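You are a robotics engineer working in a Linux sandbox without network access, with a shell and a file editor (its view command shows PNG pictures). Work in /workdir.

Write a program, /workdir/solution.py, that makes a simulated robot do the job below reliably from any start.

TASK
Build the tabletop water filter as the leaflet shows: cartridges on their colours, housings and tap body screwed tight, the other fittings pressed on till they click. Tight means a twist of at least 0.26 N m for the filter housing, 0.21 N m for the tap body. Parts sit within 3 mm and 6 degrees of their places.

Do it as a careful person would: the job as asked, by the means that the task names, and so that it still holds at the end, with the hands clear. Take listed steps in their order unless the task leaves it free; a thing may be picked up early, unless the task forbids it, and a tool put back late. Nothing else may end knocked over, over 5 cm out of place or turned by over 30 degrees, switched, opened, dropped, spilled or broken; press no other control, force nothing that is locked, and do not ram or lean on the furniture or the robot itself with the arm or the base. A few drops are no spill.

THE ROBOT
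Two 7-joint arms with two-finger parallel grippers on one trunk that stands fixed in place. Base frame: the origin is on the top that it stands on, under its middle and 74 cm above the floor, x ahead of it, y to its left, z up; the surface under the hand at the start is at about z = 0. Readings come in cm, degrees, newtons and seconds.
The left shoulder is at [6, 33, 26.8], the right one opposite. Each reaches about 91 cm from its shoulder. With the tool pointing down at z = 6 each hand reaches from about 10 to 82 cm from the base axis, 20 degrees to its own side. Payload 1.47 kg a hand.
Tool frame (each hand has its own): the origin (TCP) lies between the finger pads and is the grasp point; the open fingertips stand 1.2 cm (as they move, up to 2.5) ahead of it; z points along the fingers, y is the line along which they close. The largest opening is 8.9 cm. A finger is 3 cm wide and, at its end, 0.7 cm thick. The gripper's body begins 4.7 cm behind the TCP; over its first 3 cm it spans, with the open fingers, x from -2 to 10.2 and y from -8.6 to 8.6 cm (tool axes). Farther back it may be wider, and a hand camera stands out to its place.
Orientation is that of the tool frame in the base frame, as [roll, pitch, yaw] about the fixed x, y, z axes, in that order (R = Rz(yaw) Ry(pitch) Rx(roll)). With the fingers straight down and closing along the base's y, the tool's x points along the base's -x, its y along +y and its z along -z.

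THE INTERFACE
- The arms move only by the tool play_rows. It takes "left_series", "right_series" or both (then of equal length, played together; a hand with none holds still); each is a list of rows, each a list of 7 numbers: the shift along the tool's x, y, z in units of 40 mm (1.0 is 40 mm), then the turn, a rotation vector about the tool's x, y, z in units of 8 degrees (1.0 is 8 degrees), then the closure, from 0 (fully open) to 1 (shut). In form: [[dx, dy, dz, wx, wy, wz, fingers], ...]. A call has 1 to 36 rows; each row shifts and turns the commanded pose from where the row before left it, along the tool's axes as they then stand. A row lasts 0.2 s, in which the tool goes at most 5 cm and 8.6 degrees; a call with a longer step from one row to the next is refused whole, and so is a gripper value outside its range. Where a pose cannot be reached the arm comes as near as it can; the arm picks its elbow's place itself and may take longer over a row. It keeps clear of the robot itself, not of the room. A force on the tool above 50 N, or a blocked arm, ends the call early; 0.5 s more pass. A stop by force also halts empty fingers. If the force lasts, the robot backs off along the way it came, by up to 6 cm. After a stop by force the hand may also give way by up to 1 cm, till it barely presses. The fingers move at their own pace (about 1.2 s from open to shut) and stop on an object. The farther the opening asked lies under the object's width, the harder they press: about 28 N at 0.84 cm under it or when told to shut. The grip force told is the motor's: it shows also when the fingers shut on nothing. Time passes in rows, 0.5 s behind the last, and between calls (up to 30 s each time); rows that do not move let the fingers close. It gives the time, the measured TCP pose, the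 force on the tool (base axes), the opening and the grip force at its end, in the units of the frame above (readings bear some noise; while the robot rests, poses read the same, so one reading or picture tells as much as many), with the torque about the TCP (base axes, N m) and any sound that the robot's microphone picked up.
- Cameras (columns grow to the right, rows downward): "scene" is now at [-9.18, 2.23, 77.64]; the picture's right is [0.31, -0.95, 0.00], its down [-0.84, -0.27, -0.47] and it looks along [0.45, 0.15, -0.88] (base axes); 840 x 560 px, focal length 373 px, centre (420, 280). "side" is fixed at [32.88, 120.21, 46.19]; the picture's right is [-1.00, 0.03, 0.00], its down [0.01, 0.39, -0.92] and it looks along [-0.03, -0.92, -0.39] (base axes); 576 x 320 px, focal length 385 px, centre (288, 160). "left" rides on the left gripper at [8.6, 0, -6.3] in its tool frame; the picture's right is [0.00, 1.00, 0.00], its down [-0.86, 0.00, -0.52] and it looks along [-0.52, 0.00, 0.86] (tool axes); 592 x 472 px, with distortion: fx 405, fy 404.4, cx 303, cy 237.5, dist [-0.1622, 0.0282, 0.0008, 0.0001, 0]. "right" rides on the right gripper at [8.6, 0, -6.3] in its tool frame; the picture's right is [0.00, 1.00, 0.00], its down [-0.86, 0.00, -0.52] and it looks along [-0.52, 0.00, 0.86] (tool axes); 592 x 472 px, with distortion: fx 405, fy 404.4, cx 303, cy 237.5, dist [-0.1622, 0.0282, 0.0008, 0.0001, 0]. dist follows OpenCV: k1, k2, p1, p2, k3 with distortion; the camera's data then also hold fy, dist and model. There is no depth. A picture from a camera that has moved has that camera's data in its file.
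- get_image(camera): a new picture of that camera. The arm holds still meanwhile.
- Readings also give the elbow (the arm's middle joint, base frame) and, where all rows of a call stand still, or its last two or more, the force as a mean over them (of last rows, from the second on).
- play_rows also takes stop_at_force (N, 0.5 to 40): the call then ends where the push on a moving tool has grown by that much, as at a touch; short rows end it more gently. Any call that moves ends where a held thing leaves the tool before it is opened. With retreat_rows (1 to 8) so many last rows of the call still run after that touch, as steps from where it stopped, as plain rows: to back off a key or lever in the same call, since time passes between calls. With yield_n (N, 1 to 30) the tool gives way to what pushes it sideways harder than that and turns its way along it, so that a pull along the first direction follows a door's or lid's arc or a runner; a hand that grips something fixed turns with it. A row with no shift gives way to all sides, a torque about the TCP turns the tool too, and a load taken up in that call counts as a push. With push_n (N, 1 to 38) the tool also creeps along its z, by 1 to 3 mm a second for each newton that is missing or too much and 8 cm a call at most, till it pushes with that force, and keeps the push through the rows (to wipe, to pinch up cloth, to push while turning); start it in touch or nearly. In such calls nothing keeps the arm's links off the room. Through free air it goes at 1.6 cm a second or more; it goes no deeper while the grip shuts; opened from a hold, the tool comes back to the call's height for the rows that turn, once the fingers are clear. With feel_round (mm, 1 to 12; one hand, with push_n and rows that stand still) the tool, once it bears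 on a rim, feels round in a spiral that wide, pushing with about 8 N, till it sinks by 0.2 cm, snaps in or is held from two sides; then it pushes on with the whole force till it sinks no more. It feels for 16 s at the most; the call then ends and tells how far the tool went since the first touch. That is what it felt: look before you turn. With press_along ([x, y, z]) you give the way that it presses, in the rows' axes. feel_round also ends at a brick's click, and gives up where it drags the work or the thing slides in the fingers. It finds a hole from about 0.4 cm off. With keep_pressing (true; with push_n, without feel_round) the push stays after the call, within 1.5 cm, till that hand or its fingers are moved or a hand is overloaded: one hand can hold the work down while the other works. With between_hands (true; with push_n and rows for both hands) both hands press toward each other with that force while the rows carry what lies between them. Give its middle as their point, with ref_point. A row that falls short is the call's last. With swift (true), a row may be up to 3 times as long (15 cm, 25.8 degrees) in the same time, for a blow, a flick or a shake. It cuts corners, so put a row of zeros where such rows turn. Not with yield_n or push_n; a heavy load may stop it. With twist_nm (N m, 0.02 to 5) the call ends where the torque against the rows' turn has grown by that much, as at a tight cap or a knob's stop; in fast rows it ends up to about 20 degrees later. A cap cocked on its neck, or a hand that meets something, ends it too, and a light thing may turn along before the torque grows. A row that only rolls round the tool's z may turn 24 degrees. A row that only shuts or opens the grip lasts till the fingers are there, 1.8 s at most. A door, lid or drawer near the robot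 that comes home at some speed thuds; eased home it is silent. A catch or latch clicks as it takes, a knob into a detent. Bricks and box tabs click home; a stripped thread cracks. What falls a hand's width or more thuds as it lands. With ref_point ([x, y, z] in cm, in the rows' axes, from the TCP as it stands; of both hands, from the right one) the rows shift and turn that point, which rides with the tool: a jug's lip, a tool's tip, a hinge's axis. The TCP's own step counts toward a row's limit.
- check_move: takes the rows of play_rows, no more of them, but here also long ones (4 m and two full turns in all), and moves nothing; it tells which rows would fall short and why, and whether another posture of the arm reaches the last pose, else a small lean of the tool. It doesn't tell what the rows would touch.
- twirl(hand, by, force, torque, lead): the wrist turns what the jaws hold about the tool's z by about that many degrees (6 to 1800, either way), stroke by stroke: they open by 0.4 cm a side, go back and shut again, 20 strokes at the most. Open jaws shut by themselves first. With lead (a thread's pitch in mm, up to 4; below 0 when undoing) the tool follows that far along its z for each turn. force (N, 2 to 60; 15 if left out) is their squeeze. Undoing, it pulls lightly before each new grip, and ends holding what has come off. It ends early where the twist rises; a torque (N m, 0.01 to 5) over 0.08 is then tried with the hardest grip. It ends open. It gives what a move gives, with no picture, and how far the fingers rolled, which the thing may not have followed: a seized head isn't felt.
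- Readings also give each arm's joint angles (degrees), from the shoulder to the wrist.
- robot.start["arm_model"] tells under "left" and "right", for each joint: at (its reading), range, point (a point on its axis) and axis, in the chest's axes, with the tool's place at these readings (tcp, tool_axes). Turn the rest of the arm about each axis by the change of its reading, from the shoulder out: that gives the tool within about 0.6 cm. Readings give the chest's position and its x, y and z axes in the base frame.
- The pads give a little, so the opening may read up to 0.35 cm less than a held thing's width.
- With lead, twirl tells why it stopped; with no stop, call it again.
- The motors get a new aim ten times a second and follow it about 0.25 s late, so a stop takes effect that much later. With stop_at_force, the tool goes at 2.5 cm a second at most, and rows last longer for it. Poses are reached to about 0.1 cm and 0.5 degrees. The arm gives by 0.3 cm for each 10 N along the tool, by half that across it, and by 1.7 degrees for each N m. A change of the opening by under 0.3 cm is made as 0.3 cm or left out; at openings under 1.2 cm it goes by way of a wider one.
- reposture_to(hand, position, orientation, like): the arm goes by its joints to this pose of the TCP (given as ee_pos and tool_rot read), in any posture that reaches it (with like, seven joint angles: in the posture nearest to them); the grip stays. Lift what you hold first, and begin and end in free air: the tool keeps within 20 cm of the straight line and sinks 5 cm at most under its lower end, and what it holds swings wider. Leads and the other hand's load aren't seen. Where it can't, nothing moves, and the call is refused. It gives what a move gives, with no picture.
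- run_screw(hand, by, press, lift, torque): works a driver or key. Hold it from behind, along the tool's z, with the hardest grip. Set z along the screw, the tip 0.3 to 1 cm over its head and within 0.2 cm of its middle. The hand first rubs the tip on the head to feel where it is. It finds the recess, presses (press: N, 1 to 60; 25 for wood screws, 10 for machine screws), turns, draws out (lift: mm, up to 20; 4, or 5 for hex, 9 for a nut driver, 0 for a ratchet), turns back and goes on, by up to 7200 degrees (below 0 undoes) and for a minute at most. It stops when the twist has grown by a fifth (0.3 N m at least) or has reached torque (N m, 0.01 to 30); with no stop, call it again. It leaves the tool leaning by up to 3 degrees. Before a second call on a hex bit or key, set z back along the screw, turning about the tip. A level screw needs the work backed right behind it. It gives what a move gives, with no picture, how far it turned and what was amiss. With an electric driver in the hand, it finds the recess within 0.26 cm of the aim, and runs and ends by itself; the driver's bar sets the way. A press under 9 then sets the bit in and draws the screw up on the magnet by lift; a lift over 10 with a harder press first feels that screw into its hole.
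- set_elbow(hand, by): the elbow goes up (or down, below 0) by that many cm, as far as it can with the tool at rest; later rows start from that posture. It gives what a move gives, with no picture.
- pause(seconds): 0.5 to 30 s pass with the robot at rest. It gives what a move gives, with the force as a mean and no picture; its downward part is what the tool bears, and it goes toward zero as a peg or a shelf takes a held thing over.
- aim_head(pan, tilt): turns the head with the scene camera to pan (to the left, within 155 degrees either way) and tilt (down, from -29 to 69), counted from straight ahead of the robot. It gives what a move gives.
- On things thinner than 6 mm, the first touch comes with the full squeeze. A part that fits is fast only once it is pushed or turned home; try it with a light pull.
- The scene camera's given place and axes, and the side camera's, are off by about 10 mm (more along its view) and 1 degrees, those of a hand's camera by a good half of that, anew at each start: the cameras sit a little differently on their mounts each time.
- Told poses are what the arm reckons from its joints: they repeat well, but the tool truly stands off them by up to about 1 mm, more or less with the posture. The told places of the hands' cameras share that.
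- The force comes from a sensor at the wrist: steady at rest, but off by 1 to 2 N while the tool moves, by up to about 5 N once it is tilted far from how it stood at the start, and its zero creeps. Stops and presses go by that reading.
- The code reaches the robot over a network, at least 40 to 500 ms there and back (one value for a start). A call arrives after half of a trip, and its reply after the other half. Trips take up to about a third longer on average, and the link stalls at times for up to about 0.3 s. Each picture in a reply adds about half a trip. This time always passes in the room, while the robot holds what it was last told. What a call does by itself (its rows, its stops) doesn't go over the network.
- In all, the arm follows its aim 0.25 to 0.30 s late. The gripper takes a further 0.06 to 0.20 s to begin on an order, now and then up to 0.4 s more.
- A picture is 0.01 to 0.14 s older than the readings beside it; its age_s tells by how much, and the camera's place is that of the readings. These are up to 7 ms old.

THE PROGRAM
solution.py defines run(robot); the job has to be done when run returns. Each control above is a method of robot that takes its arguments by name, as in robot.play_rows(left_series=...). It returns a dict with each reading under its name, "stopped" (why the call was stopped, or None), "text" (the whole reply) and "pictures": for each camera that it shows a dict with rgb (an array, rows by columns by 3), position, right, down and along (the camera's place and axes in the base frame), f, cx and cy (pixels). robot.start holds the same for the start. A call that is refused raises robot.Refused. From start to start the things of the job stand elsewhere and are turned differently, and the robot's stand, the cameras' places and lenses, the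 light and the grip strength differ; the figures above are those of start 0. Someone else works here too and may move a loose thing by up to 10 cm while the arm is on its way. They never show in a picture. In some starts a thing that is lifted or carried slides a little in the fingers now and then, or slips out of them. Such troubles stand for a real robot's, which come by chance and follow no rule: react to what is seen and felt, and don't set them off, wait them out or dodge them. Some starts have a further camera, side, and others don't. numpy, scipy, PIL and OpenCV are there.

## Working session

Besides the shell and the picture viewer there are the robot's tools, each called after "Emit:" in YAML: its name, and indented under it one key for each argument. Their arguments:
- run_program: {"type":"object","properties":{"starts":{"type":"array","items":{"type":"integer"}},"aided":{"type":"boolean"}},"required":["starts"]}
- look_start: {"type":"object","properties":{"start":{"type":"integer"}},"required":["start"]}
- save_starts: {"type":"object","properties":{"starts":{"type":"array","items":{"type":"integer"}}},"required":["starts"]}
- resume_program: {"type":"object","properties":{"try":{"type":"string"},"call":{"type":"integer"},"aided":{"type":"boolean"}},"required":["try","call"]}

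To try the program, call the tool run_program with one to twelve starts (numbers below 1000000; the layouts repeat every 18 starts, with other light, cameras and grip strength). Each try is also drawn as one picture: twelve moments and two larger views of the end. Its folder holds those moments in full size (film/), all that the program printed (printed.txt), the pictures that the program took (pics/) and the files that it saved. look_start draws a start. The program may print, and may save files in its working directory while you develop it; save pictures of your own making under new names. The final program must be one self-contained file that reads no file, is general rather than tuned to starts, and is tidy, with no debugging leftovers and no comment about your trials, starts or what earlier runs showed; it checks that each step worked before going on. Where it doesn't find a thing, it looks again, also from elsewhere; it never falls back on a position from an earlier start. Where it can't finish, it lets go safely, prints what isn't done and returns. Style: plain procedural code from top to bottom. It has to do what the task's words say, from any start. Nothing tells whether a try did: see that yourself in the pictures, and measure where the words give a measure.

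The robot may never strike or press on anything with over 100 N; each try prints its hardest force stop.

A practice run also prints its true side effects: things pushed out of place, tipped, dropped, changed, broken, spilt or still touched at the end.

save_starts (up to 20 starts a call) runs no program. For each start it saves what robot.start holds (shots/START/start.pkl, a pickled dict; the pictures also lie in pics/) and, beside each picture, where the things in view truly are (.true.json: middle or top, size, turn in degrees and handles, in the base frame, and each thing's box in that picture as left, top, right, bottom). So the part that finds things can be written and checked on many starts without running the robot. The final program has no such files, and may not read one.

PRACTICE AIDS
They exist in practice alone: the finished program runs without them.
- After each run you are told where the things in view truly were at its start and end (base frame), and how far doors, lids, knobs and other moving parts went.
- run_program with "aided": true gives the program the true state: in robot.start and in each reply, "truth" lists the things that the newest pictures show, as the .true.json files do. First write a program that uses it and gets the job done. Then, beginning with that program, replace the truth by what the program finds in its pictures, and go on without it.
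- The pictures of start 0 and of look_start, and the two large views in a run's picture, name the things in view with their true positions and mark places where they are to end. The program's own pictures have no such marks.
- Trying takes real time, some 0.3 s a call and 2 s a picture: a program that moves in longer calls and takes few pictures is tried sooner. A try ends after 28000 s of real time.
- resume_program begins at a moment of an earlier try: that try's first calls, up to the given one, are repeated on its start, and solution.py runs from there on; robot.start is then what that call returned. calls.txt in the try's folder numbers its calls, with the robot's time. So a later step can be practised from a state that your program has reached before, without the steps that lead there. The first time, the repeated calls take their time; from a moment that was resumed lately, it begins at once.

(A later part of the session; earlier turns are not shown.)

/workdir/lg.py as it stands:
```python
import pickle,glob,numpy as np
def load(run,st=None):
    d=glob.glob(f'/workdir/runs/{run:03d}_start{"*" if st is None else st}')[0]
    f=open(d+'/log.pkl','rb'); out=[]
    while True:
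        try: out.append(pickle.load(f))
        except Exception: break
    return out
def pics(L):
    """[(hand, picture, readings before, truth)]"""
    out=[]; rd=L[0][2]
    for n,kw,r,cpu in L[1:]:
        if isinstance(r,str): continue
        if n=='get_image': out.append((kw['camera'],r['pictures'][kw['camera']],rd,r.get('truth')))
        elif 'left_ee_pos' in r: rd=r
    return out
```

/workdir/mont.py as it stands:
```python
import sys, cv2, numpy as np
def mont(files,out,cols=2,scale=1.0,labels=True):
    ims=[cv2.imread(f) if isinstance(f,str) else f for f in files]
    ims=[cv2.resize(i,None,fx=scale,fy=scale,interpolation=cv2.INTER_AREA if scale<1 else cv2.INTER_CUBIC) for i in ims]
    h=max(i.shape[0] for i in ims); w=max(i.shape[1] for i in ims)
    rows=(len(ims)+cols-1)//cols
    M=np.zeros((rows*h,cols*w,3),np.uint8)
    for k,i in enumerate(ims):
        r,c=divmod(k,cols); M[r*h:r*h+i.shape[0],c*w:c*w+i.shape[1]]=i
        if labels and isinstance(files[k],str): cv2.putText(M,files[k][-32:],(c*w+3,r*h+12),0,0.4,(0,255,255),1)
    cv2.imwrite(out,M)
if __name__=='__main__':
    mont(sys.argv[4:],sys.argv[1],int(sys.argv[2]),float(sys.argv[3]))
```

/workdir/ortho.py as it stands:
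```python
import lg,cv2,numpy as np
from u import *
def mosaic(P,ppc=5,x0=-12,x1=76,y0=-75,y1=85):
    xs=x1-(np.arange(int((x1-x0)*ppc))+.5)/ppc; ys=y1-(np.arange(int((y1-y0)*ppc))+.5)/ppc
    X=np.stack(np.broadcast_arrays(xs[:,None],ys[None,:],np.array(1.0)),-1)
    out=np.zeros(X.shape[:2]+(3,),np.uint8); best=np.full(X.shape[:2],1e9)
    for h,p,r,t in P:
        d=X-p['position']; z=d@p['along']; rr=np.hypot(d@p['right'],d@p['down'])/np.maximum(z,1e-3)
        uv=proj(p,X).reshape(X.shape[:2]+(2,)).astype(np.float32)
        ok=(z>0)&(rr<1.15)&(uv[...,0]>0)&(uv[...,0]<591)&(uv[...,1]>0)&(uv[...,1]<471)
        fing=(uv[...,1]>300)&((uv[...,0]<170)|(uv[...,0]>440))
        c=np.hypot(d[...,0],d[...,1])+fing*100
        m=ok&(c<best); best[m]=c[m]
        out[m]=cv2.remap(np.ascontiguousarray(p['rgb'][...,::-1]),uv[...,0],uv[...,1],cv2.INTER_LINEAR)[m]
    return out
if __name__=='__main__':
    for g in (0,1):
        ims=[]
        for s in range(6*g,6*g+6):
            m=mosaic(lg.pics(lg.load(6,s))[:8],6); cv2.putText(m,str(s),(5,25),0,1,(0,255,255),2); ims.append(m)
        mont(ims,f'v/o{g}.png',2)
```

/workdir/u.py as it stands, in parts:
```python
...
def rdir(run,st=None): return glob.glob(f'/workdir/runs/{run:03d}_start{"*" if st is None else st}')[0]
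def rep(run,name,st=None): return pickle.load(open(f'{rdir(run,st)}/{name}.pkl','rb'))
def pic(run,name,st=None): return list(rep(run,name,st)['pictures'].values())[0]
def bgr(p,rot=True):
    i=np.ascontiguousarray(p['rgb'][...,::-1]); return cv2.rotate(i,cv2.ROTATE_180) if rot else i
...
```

View /workdir/v/o0.png

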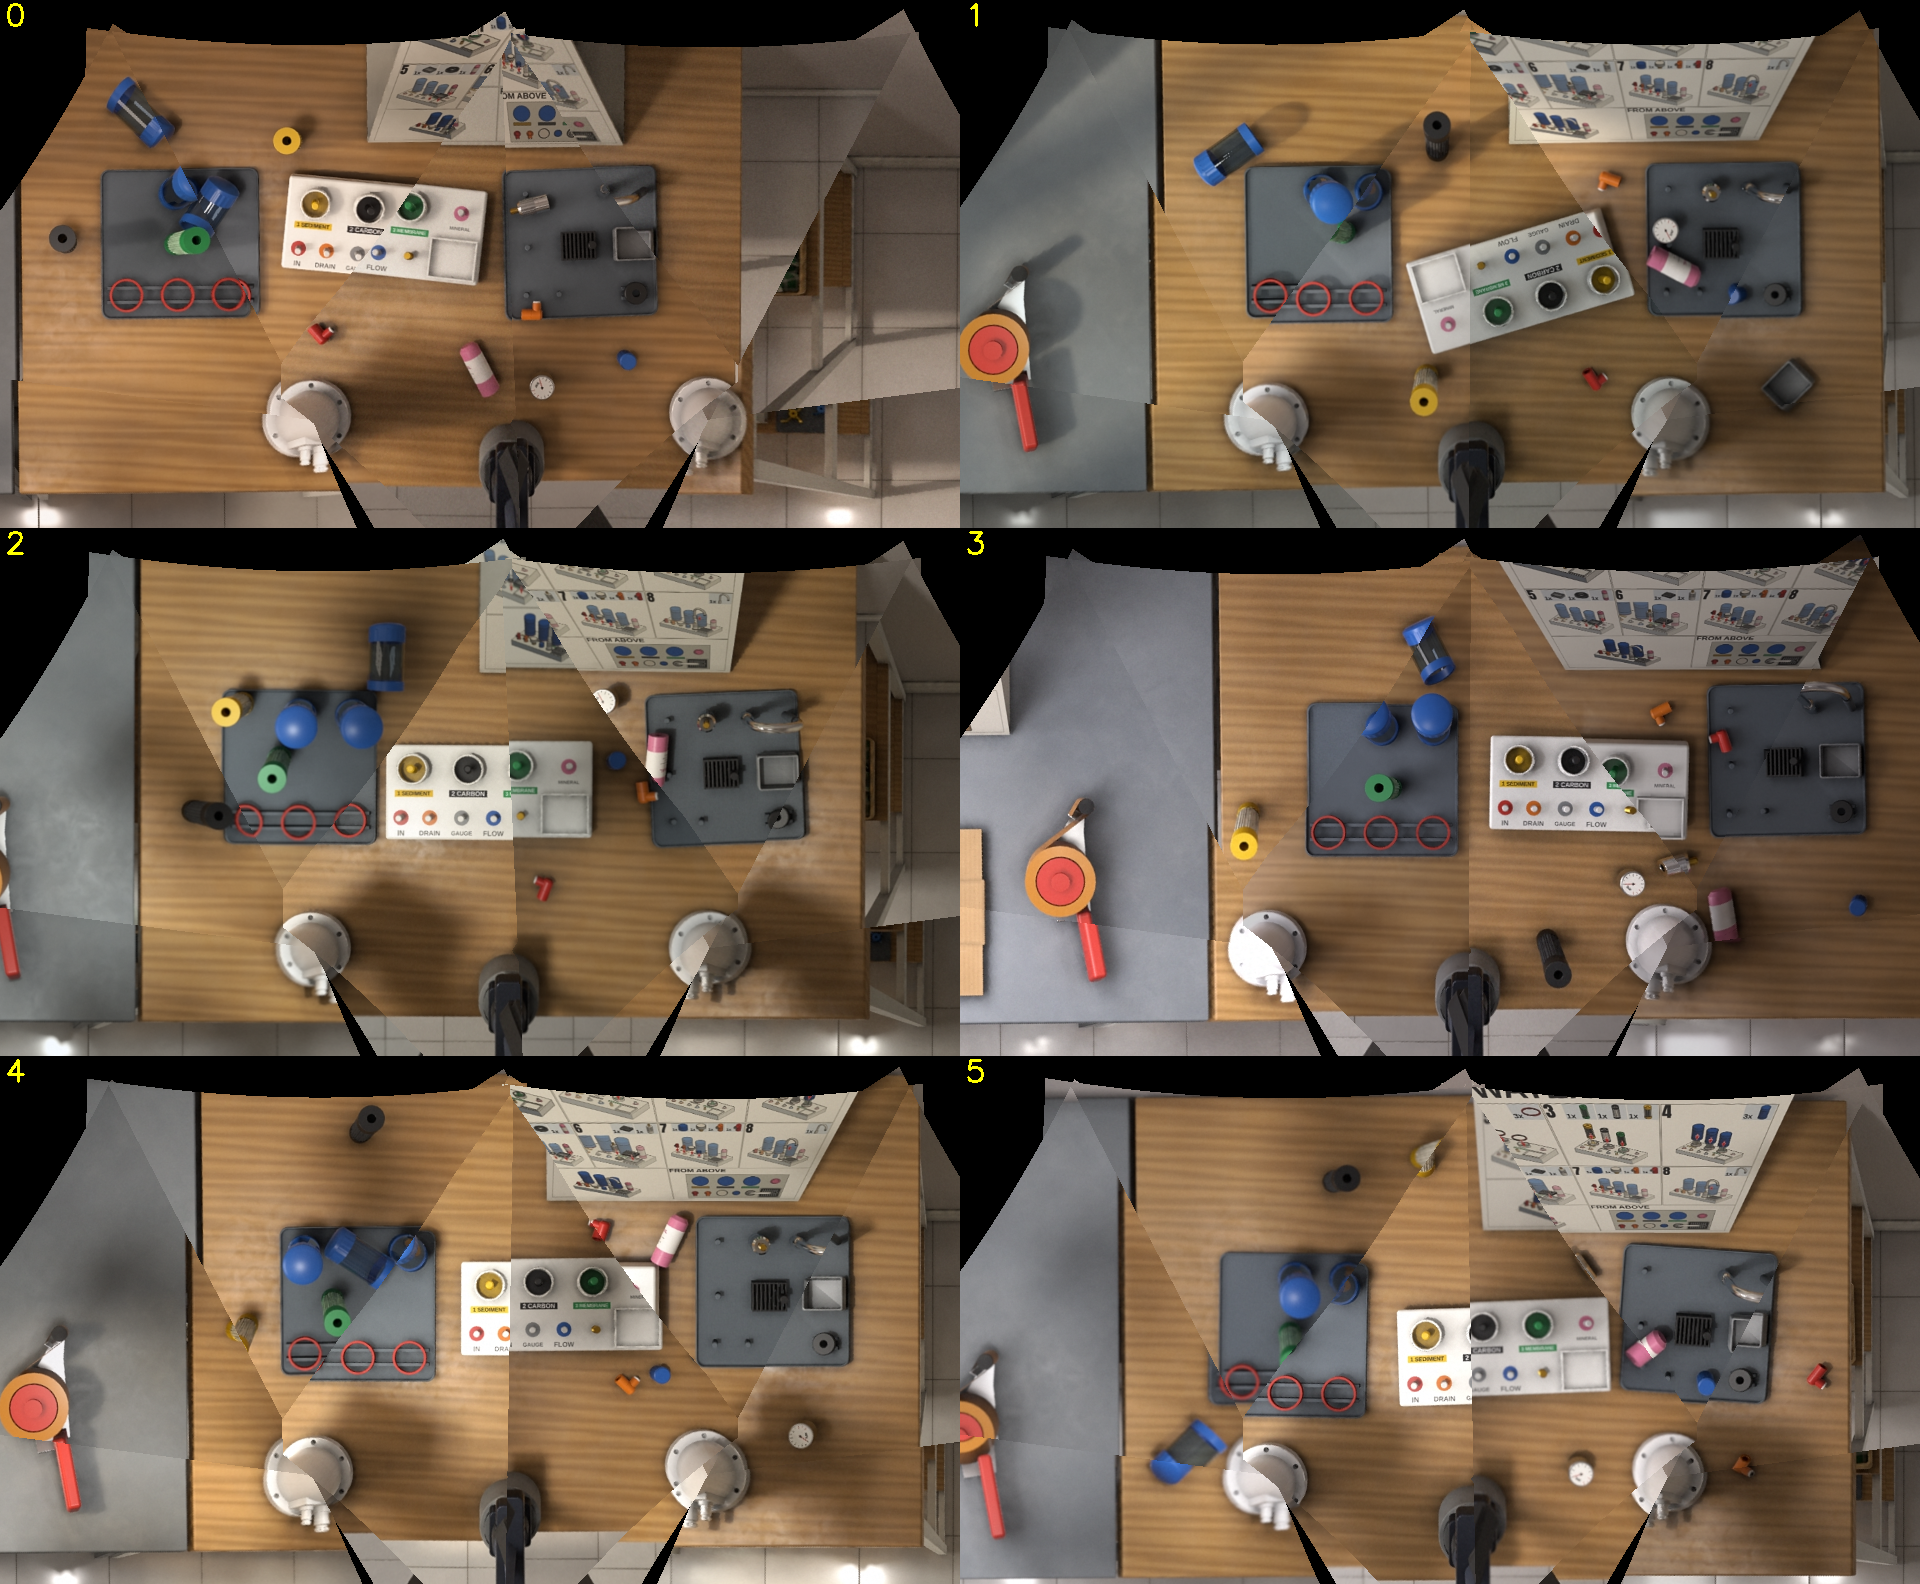

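View /workdir/v/o1.png

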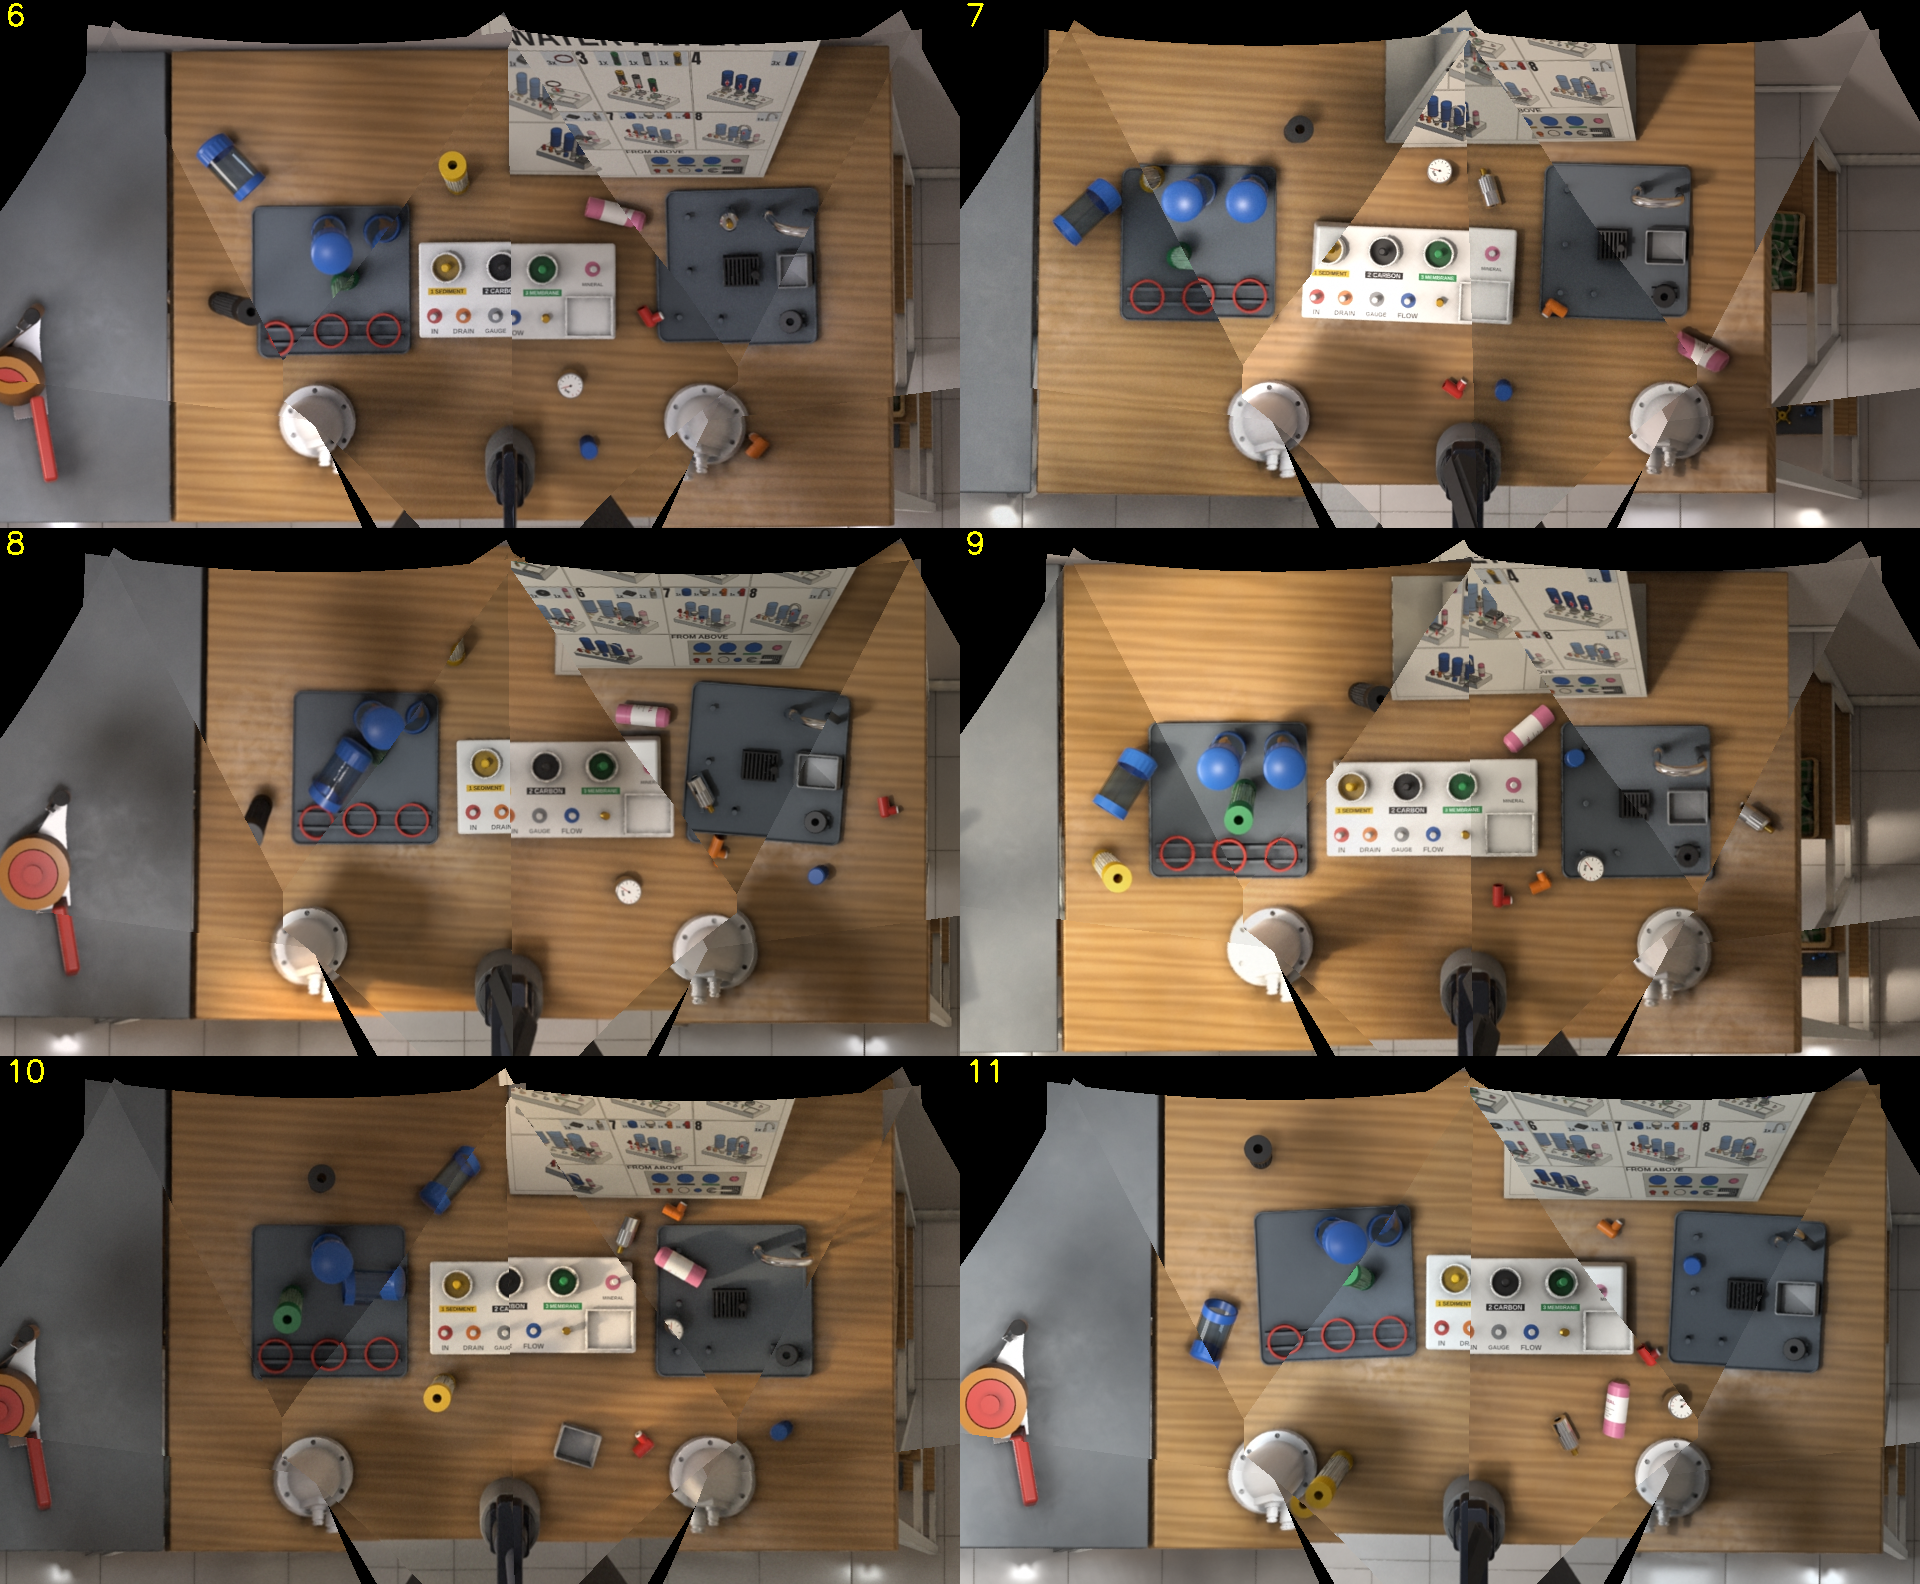

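```bash
cd /workdir && rm -f v/*.png; python3 - <<'EOF'
from u import *
names='tap0 tap1 spout0 grid0 well0 wash0 or0 or1 gau0 pink0 ring0 hou0'.split()
ims=[]
for n in names:
    i=bgr(pic(4,n)); i=(255*(i/255.)**0.75).astype(np.uint8); cv2.putText(i,n,(250,20),0,.7,(0,255,255),2); ims.append(i)
mont(ims,'v/a.png',3)
EOF
```

```text
(no output)
```

View /workdir/v/a.png

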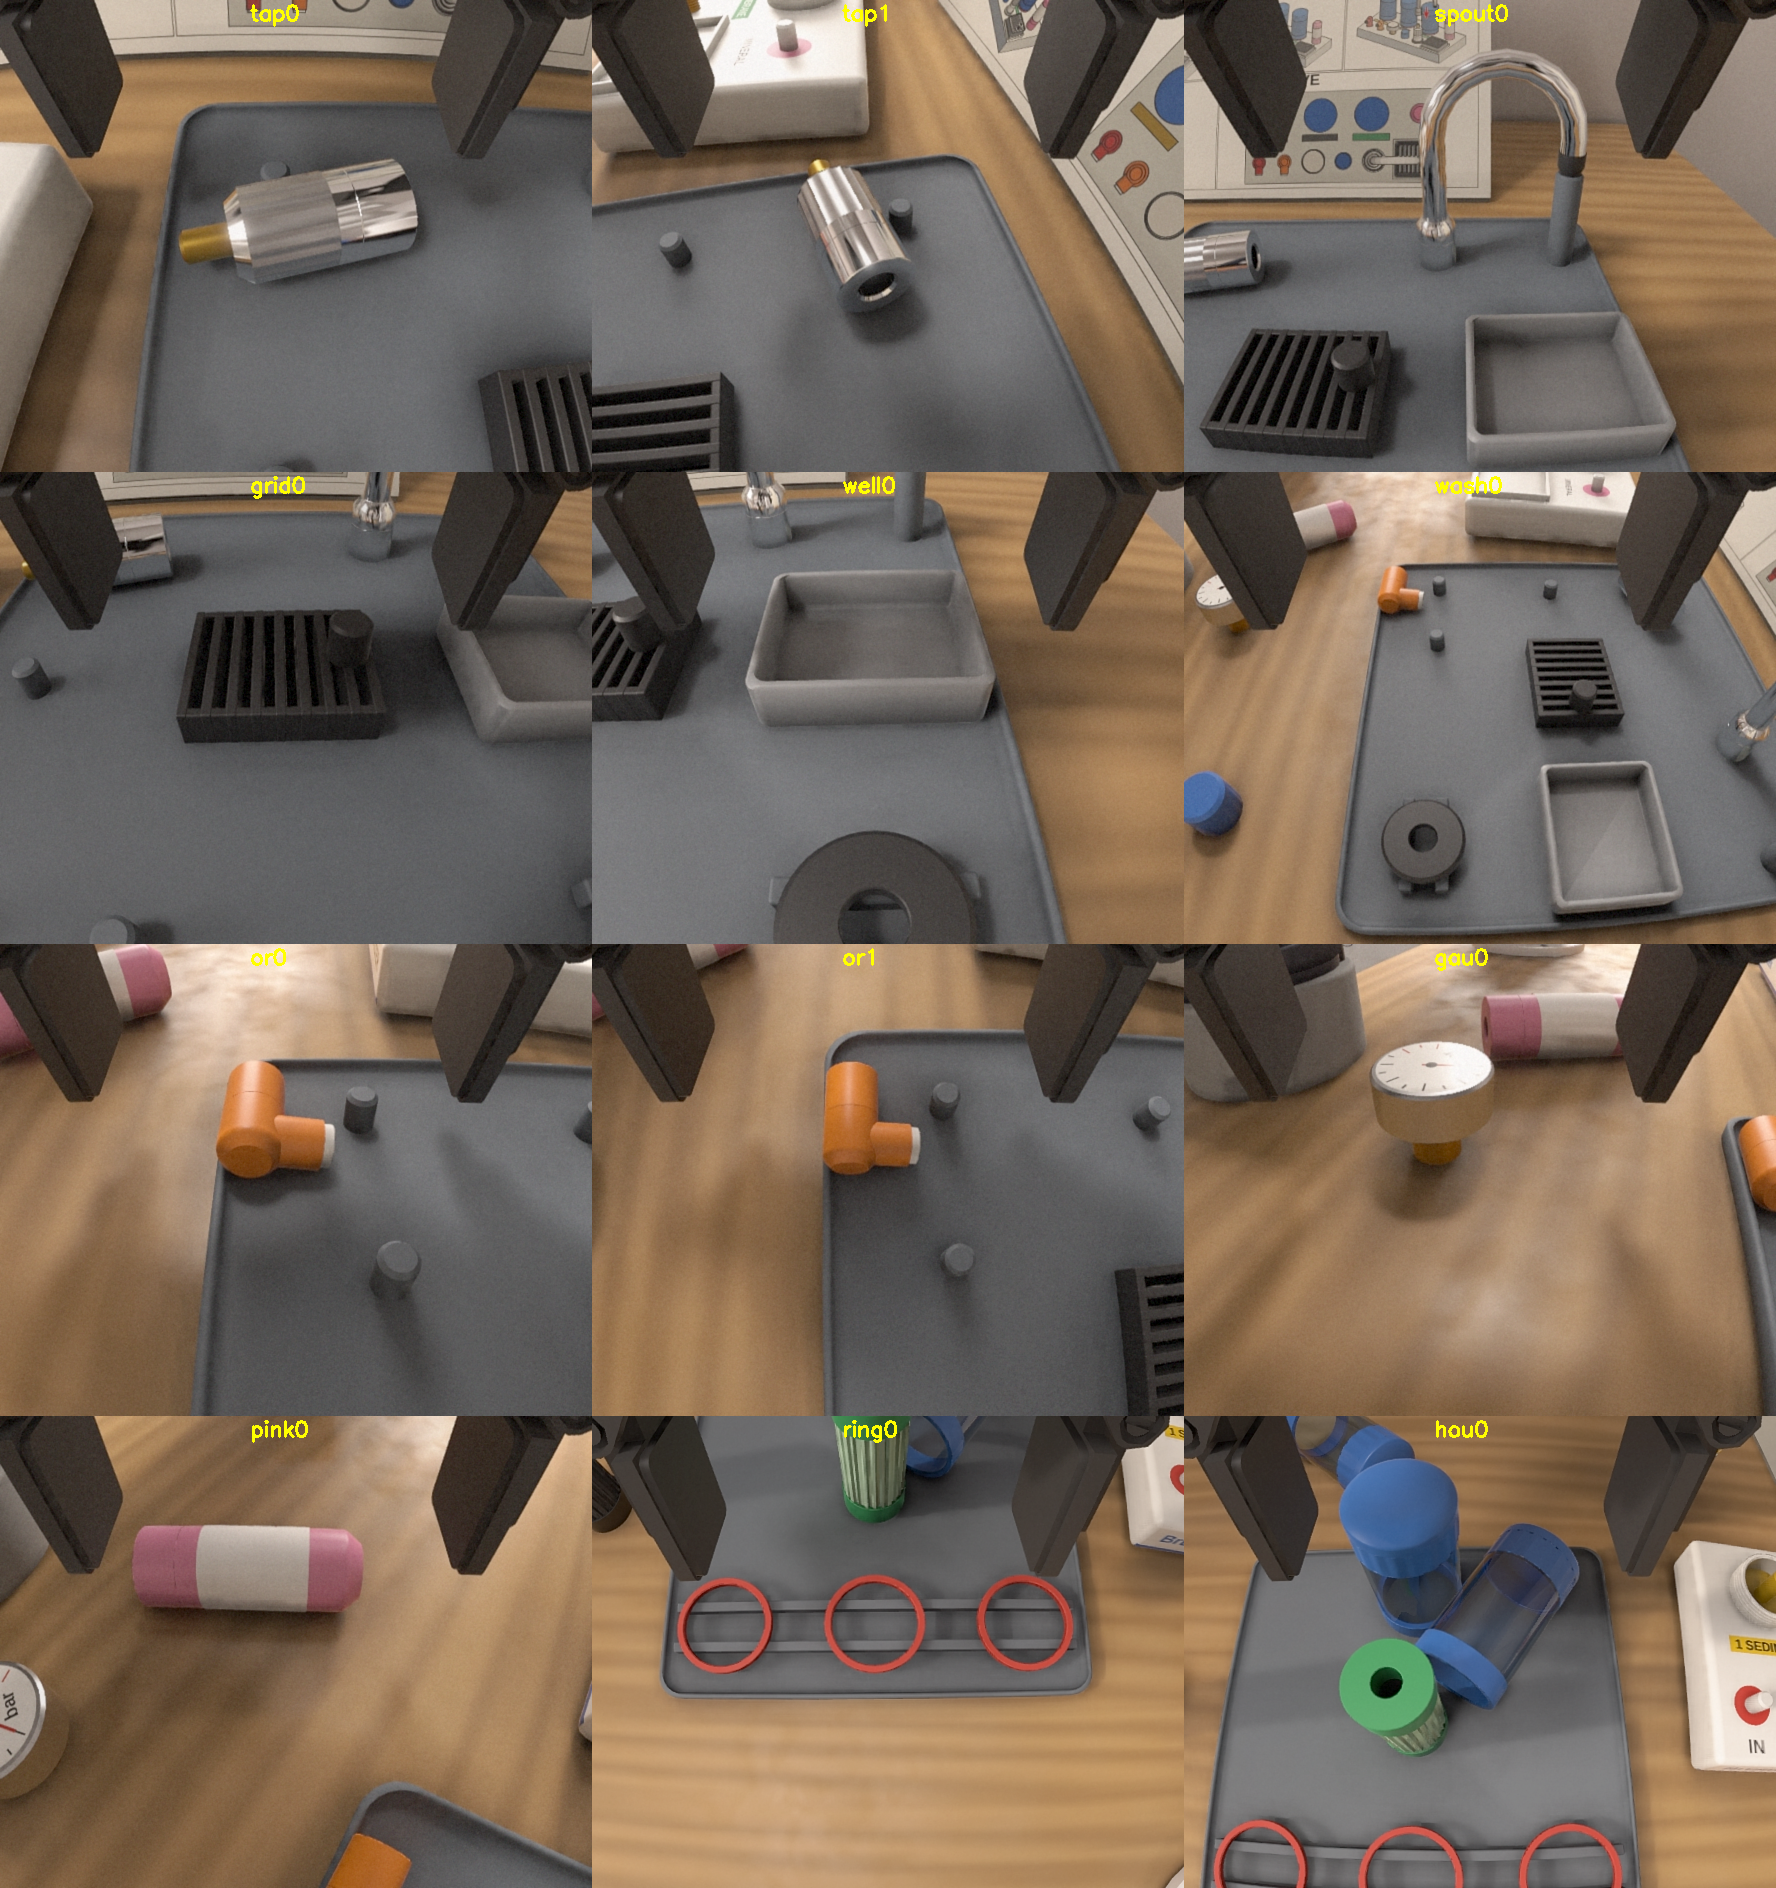

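```bash
cd /workdir
rm -f v/*.png; python3 - <<'EOF'
from u import *
import glob,os
print(sorted(os.path.basename(f) for f in glob.glob(rdir(3)+'/*.pkl')))
ims=[]
for r,n in [(3,'c0'),(3,'c1'),(3,'c2'),(3,'b2'),(4,'yel0'),(4,'hou1')]:
    i=bgr(pic(r,n)); cv2.putText(i,n,(250,20),0,.7,(0,255,255),2); ims.append(i)
mont(ims,'v/a.png',3)
print(rep(4,'tap0').keys()); print({k:v for k,v in pic(4,'tap0').items() if k!='rgb'})
EOF
```

```text
['b0.pkl', 'b1.pkl', 'b2.pkl', 'b3.pkl', 'c0.pkl', 'c1.pkl', 'c2.pkl', 'l0.pkl', 'l1.pkl', 'l2.pkl', 'l3.pkl', 'l4.pkl', 'l5.pkl']
dict_keys(['stopped', 'text', 'taken', 'pictures'])
{'position': array([34.6 , -2.47, 11.83]), 'right': array([-0.001,  1.   , -0.001]), 'down': array([0.856, 0.002, 0.516]), 'along': array([ 0.516, -0.   , -0.856]), 'f': 405.0, 'cx': 303.0, 'cy': 237.5, 'fy': 404.4, 'dist': array([-0.162,  0.028,  0.001,  0.   ,  0.   ]), 'model': 'radial', 'age_s': 0.045}
```

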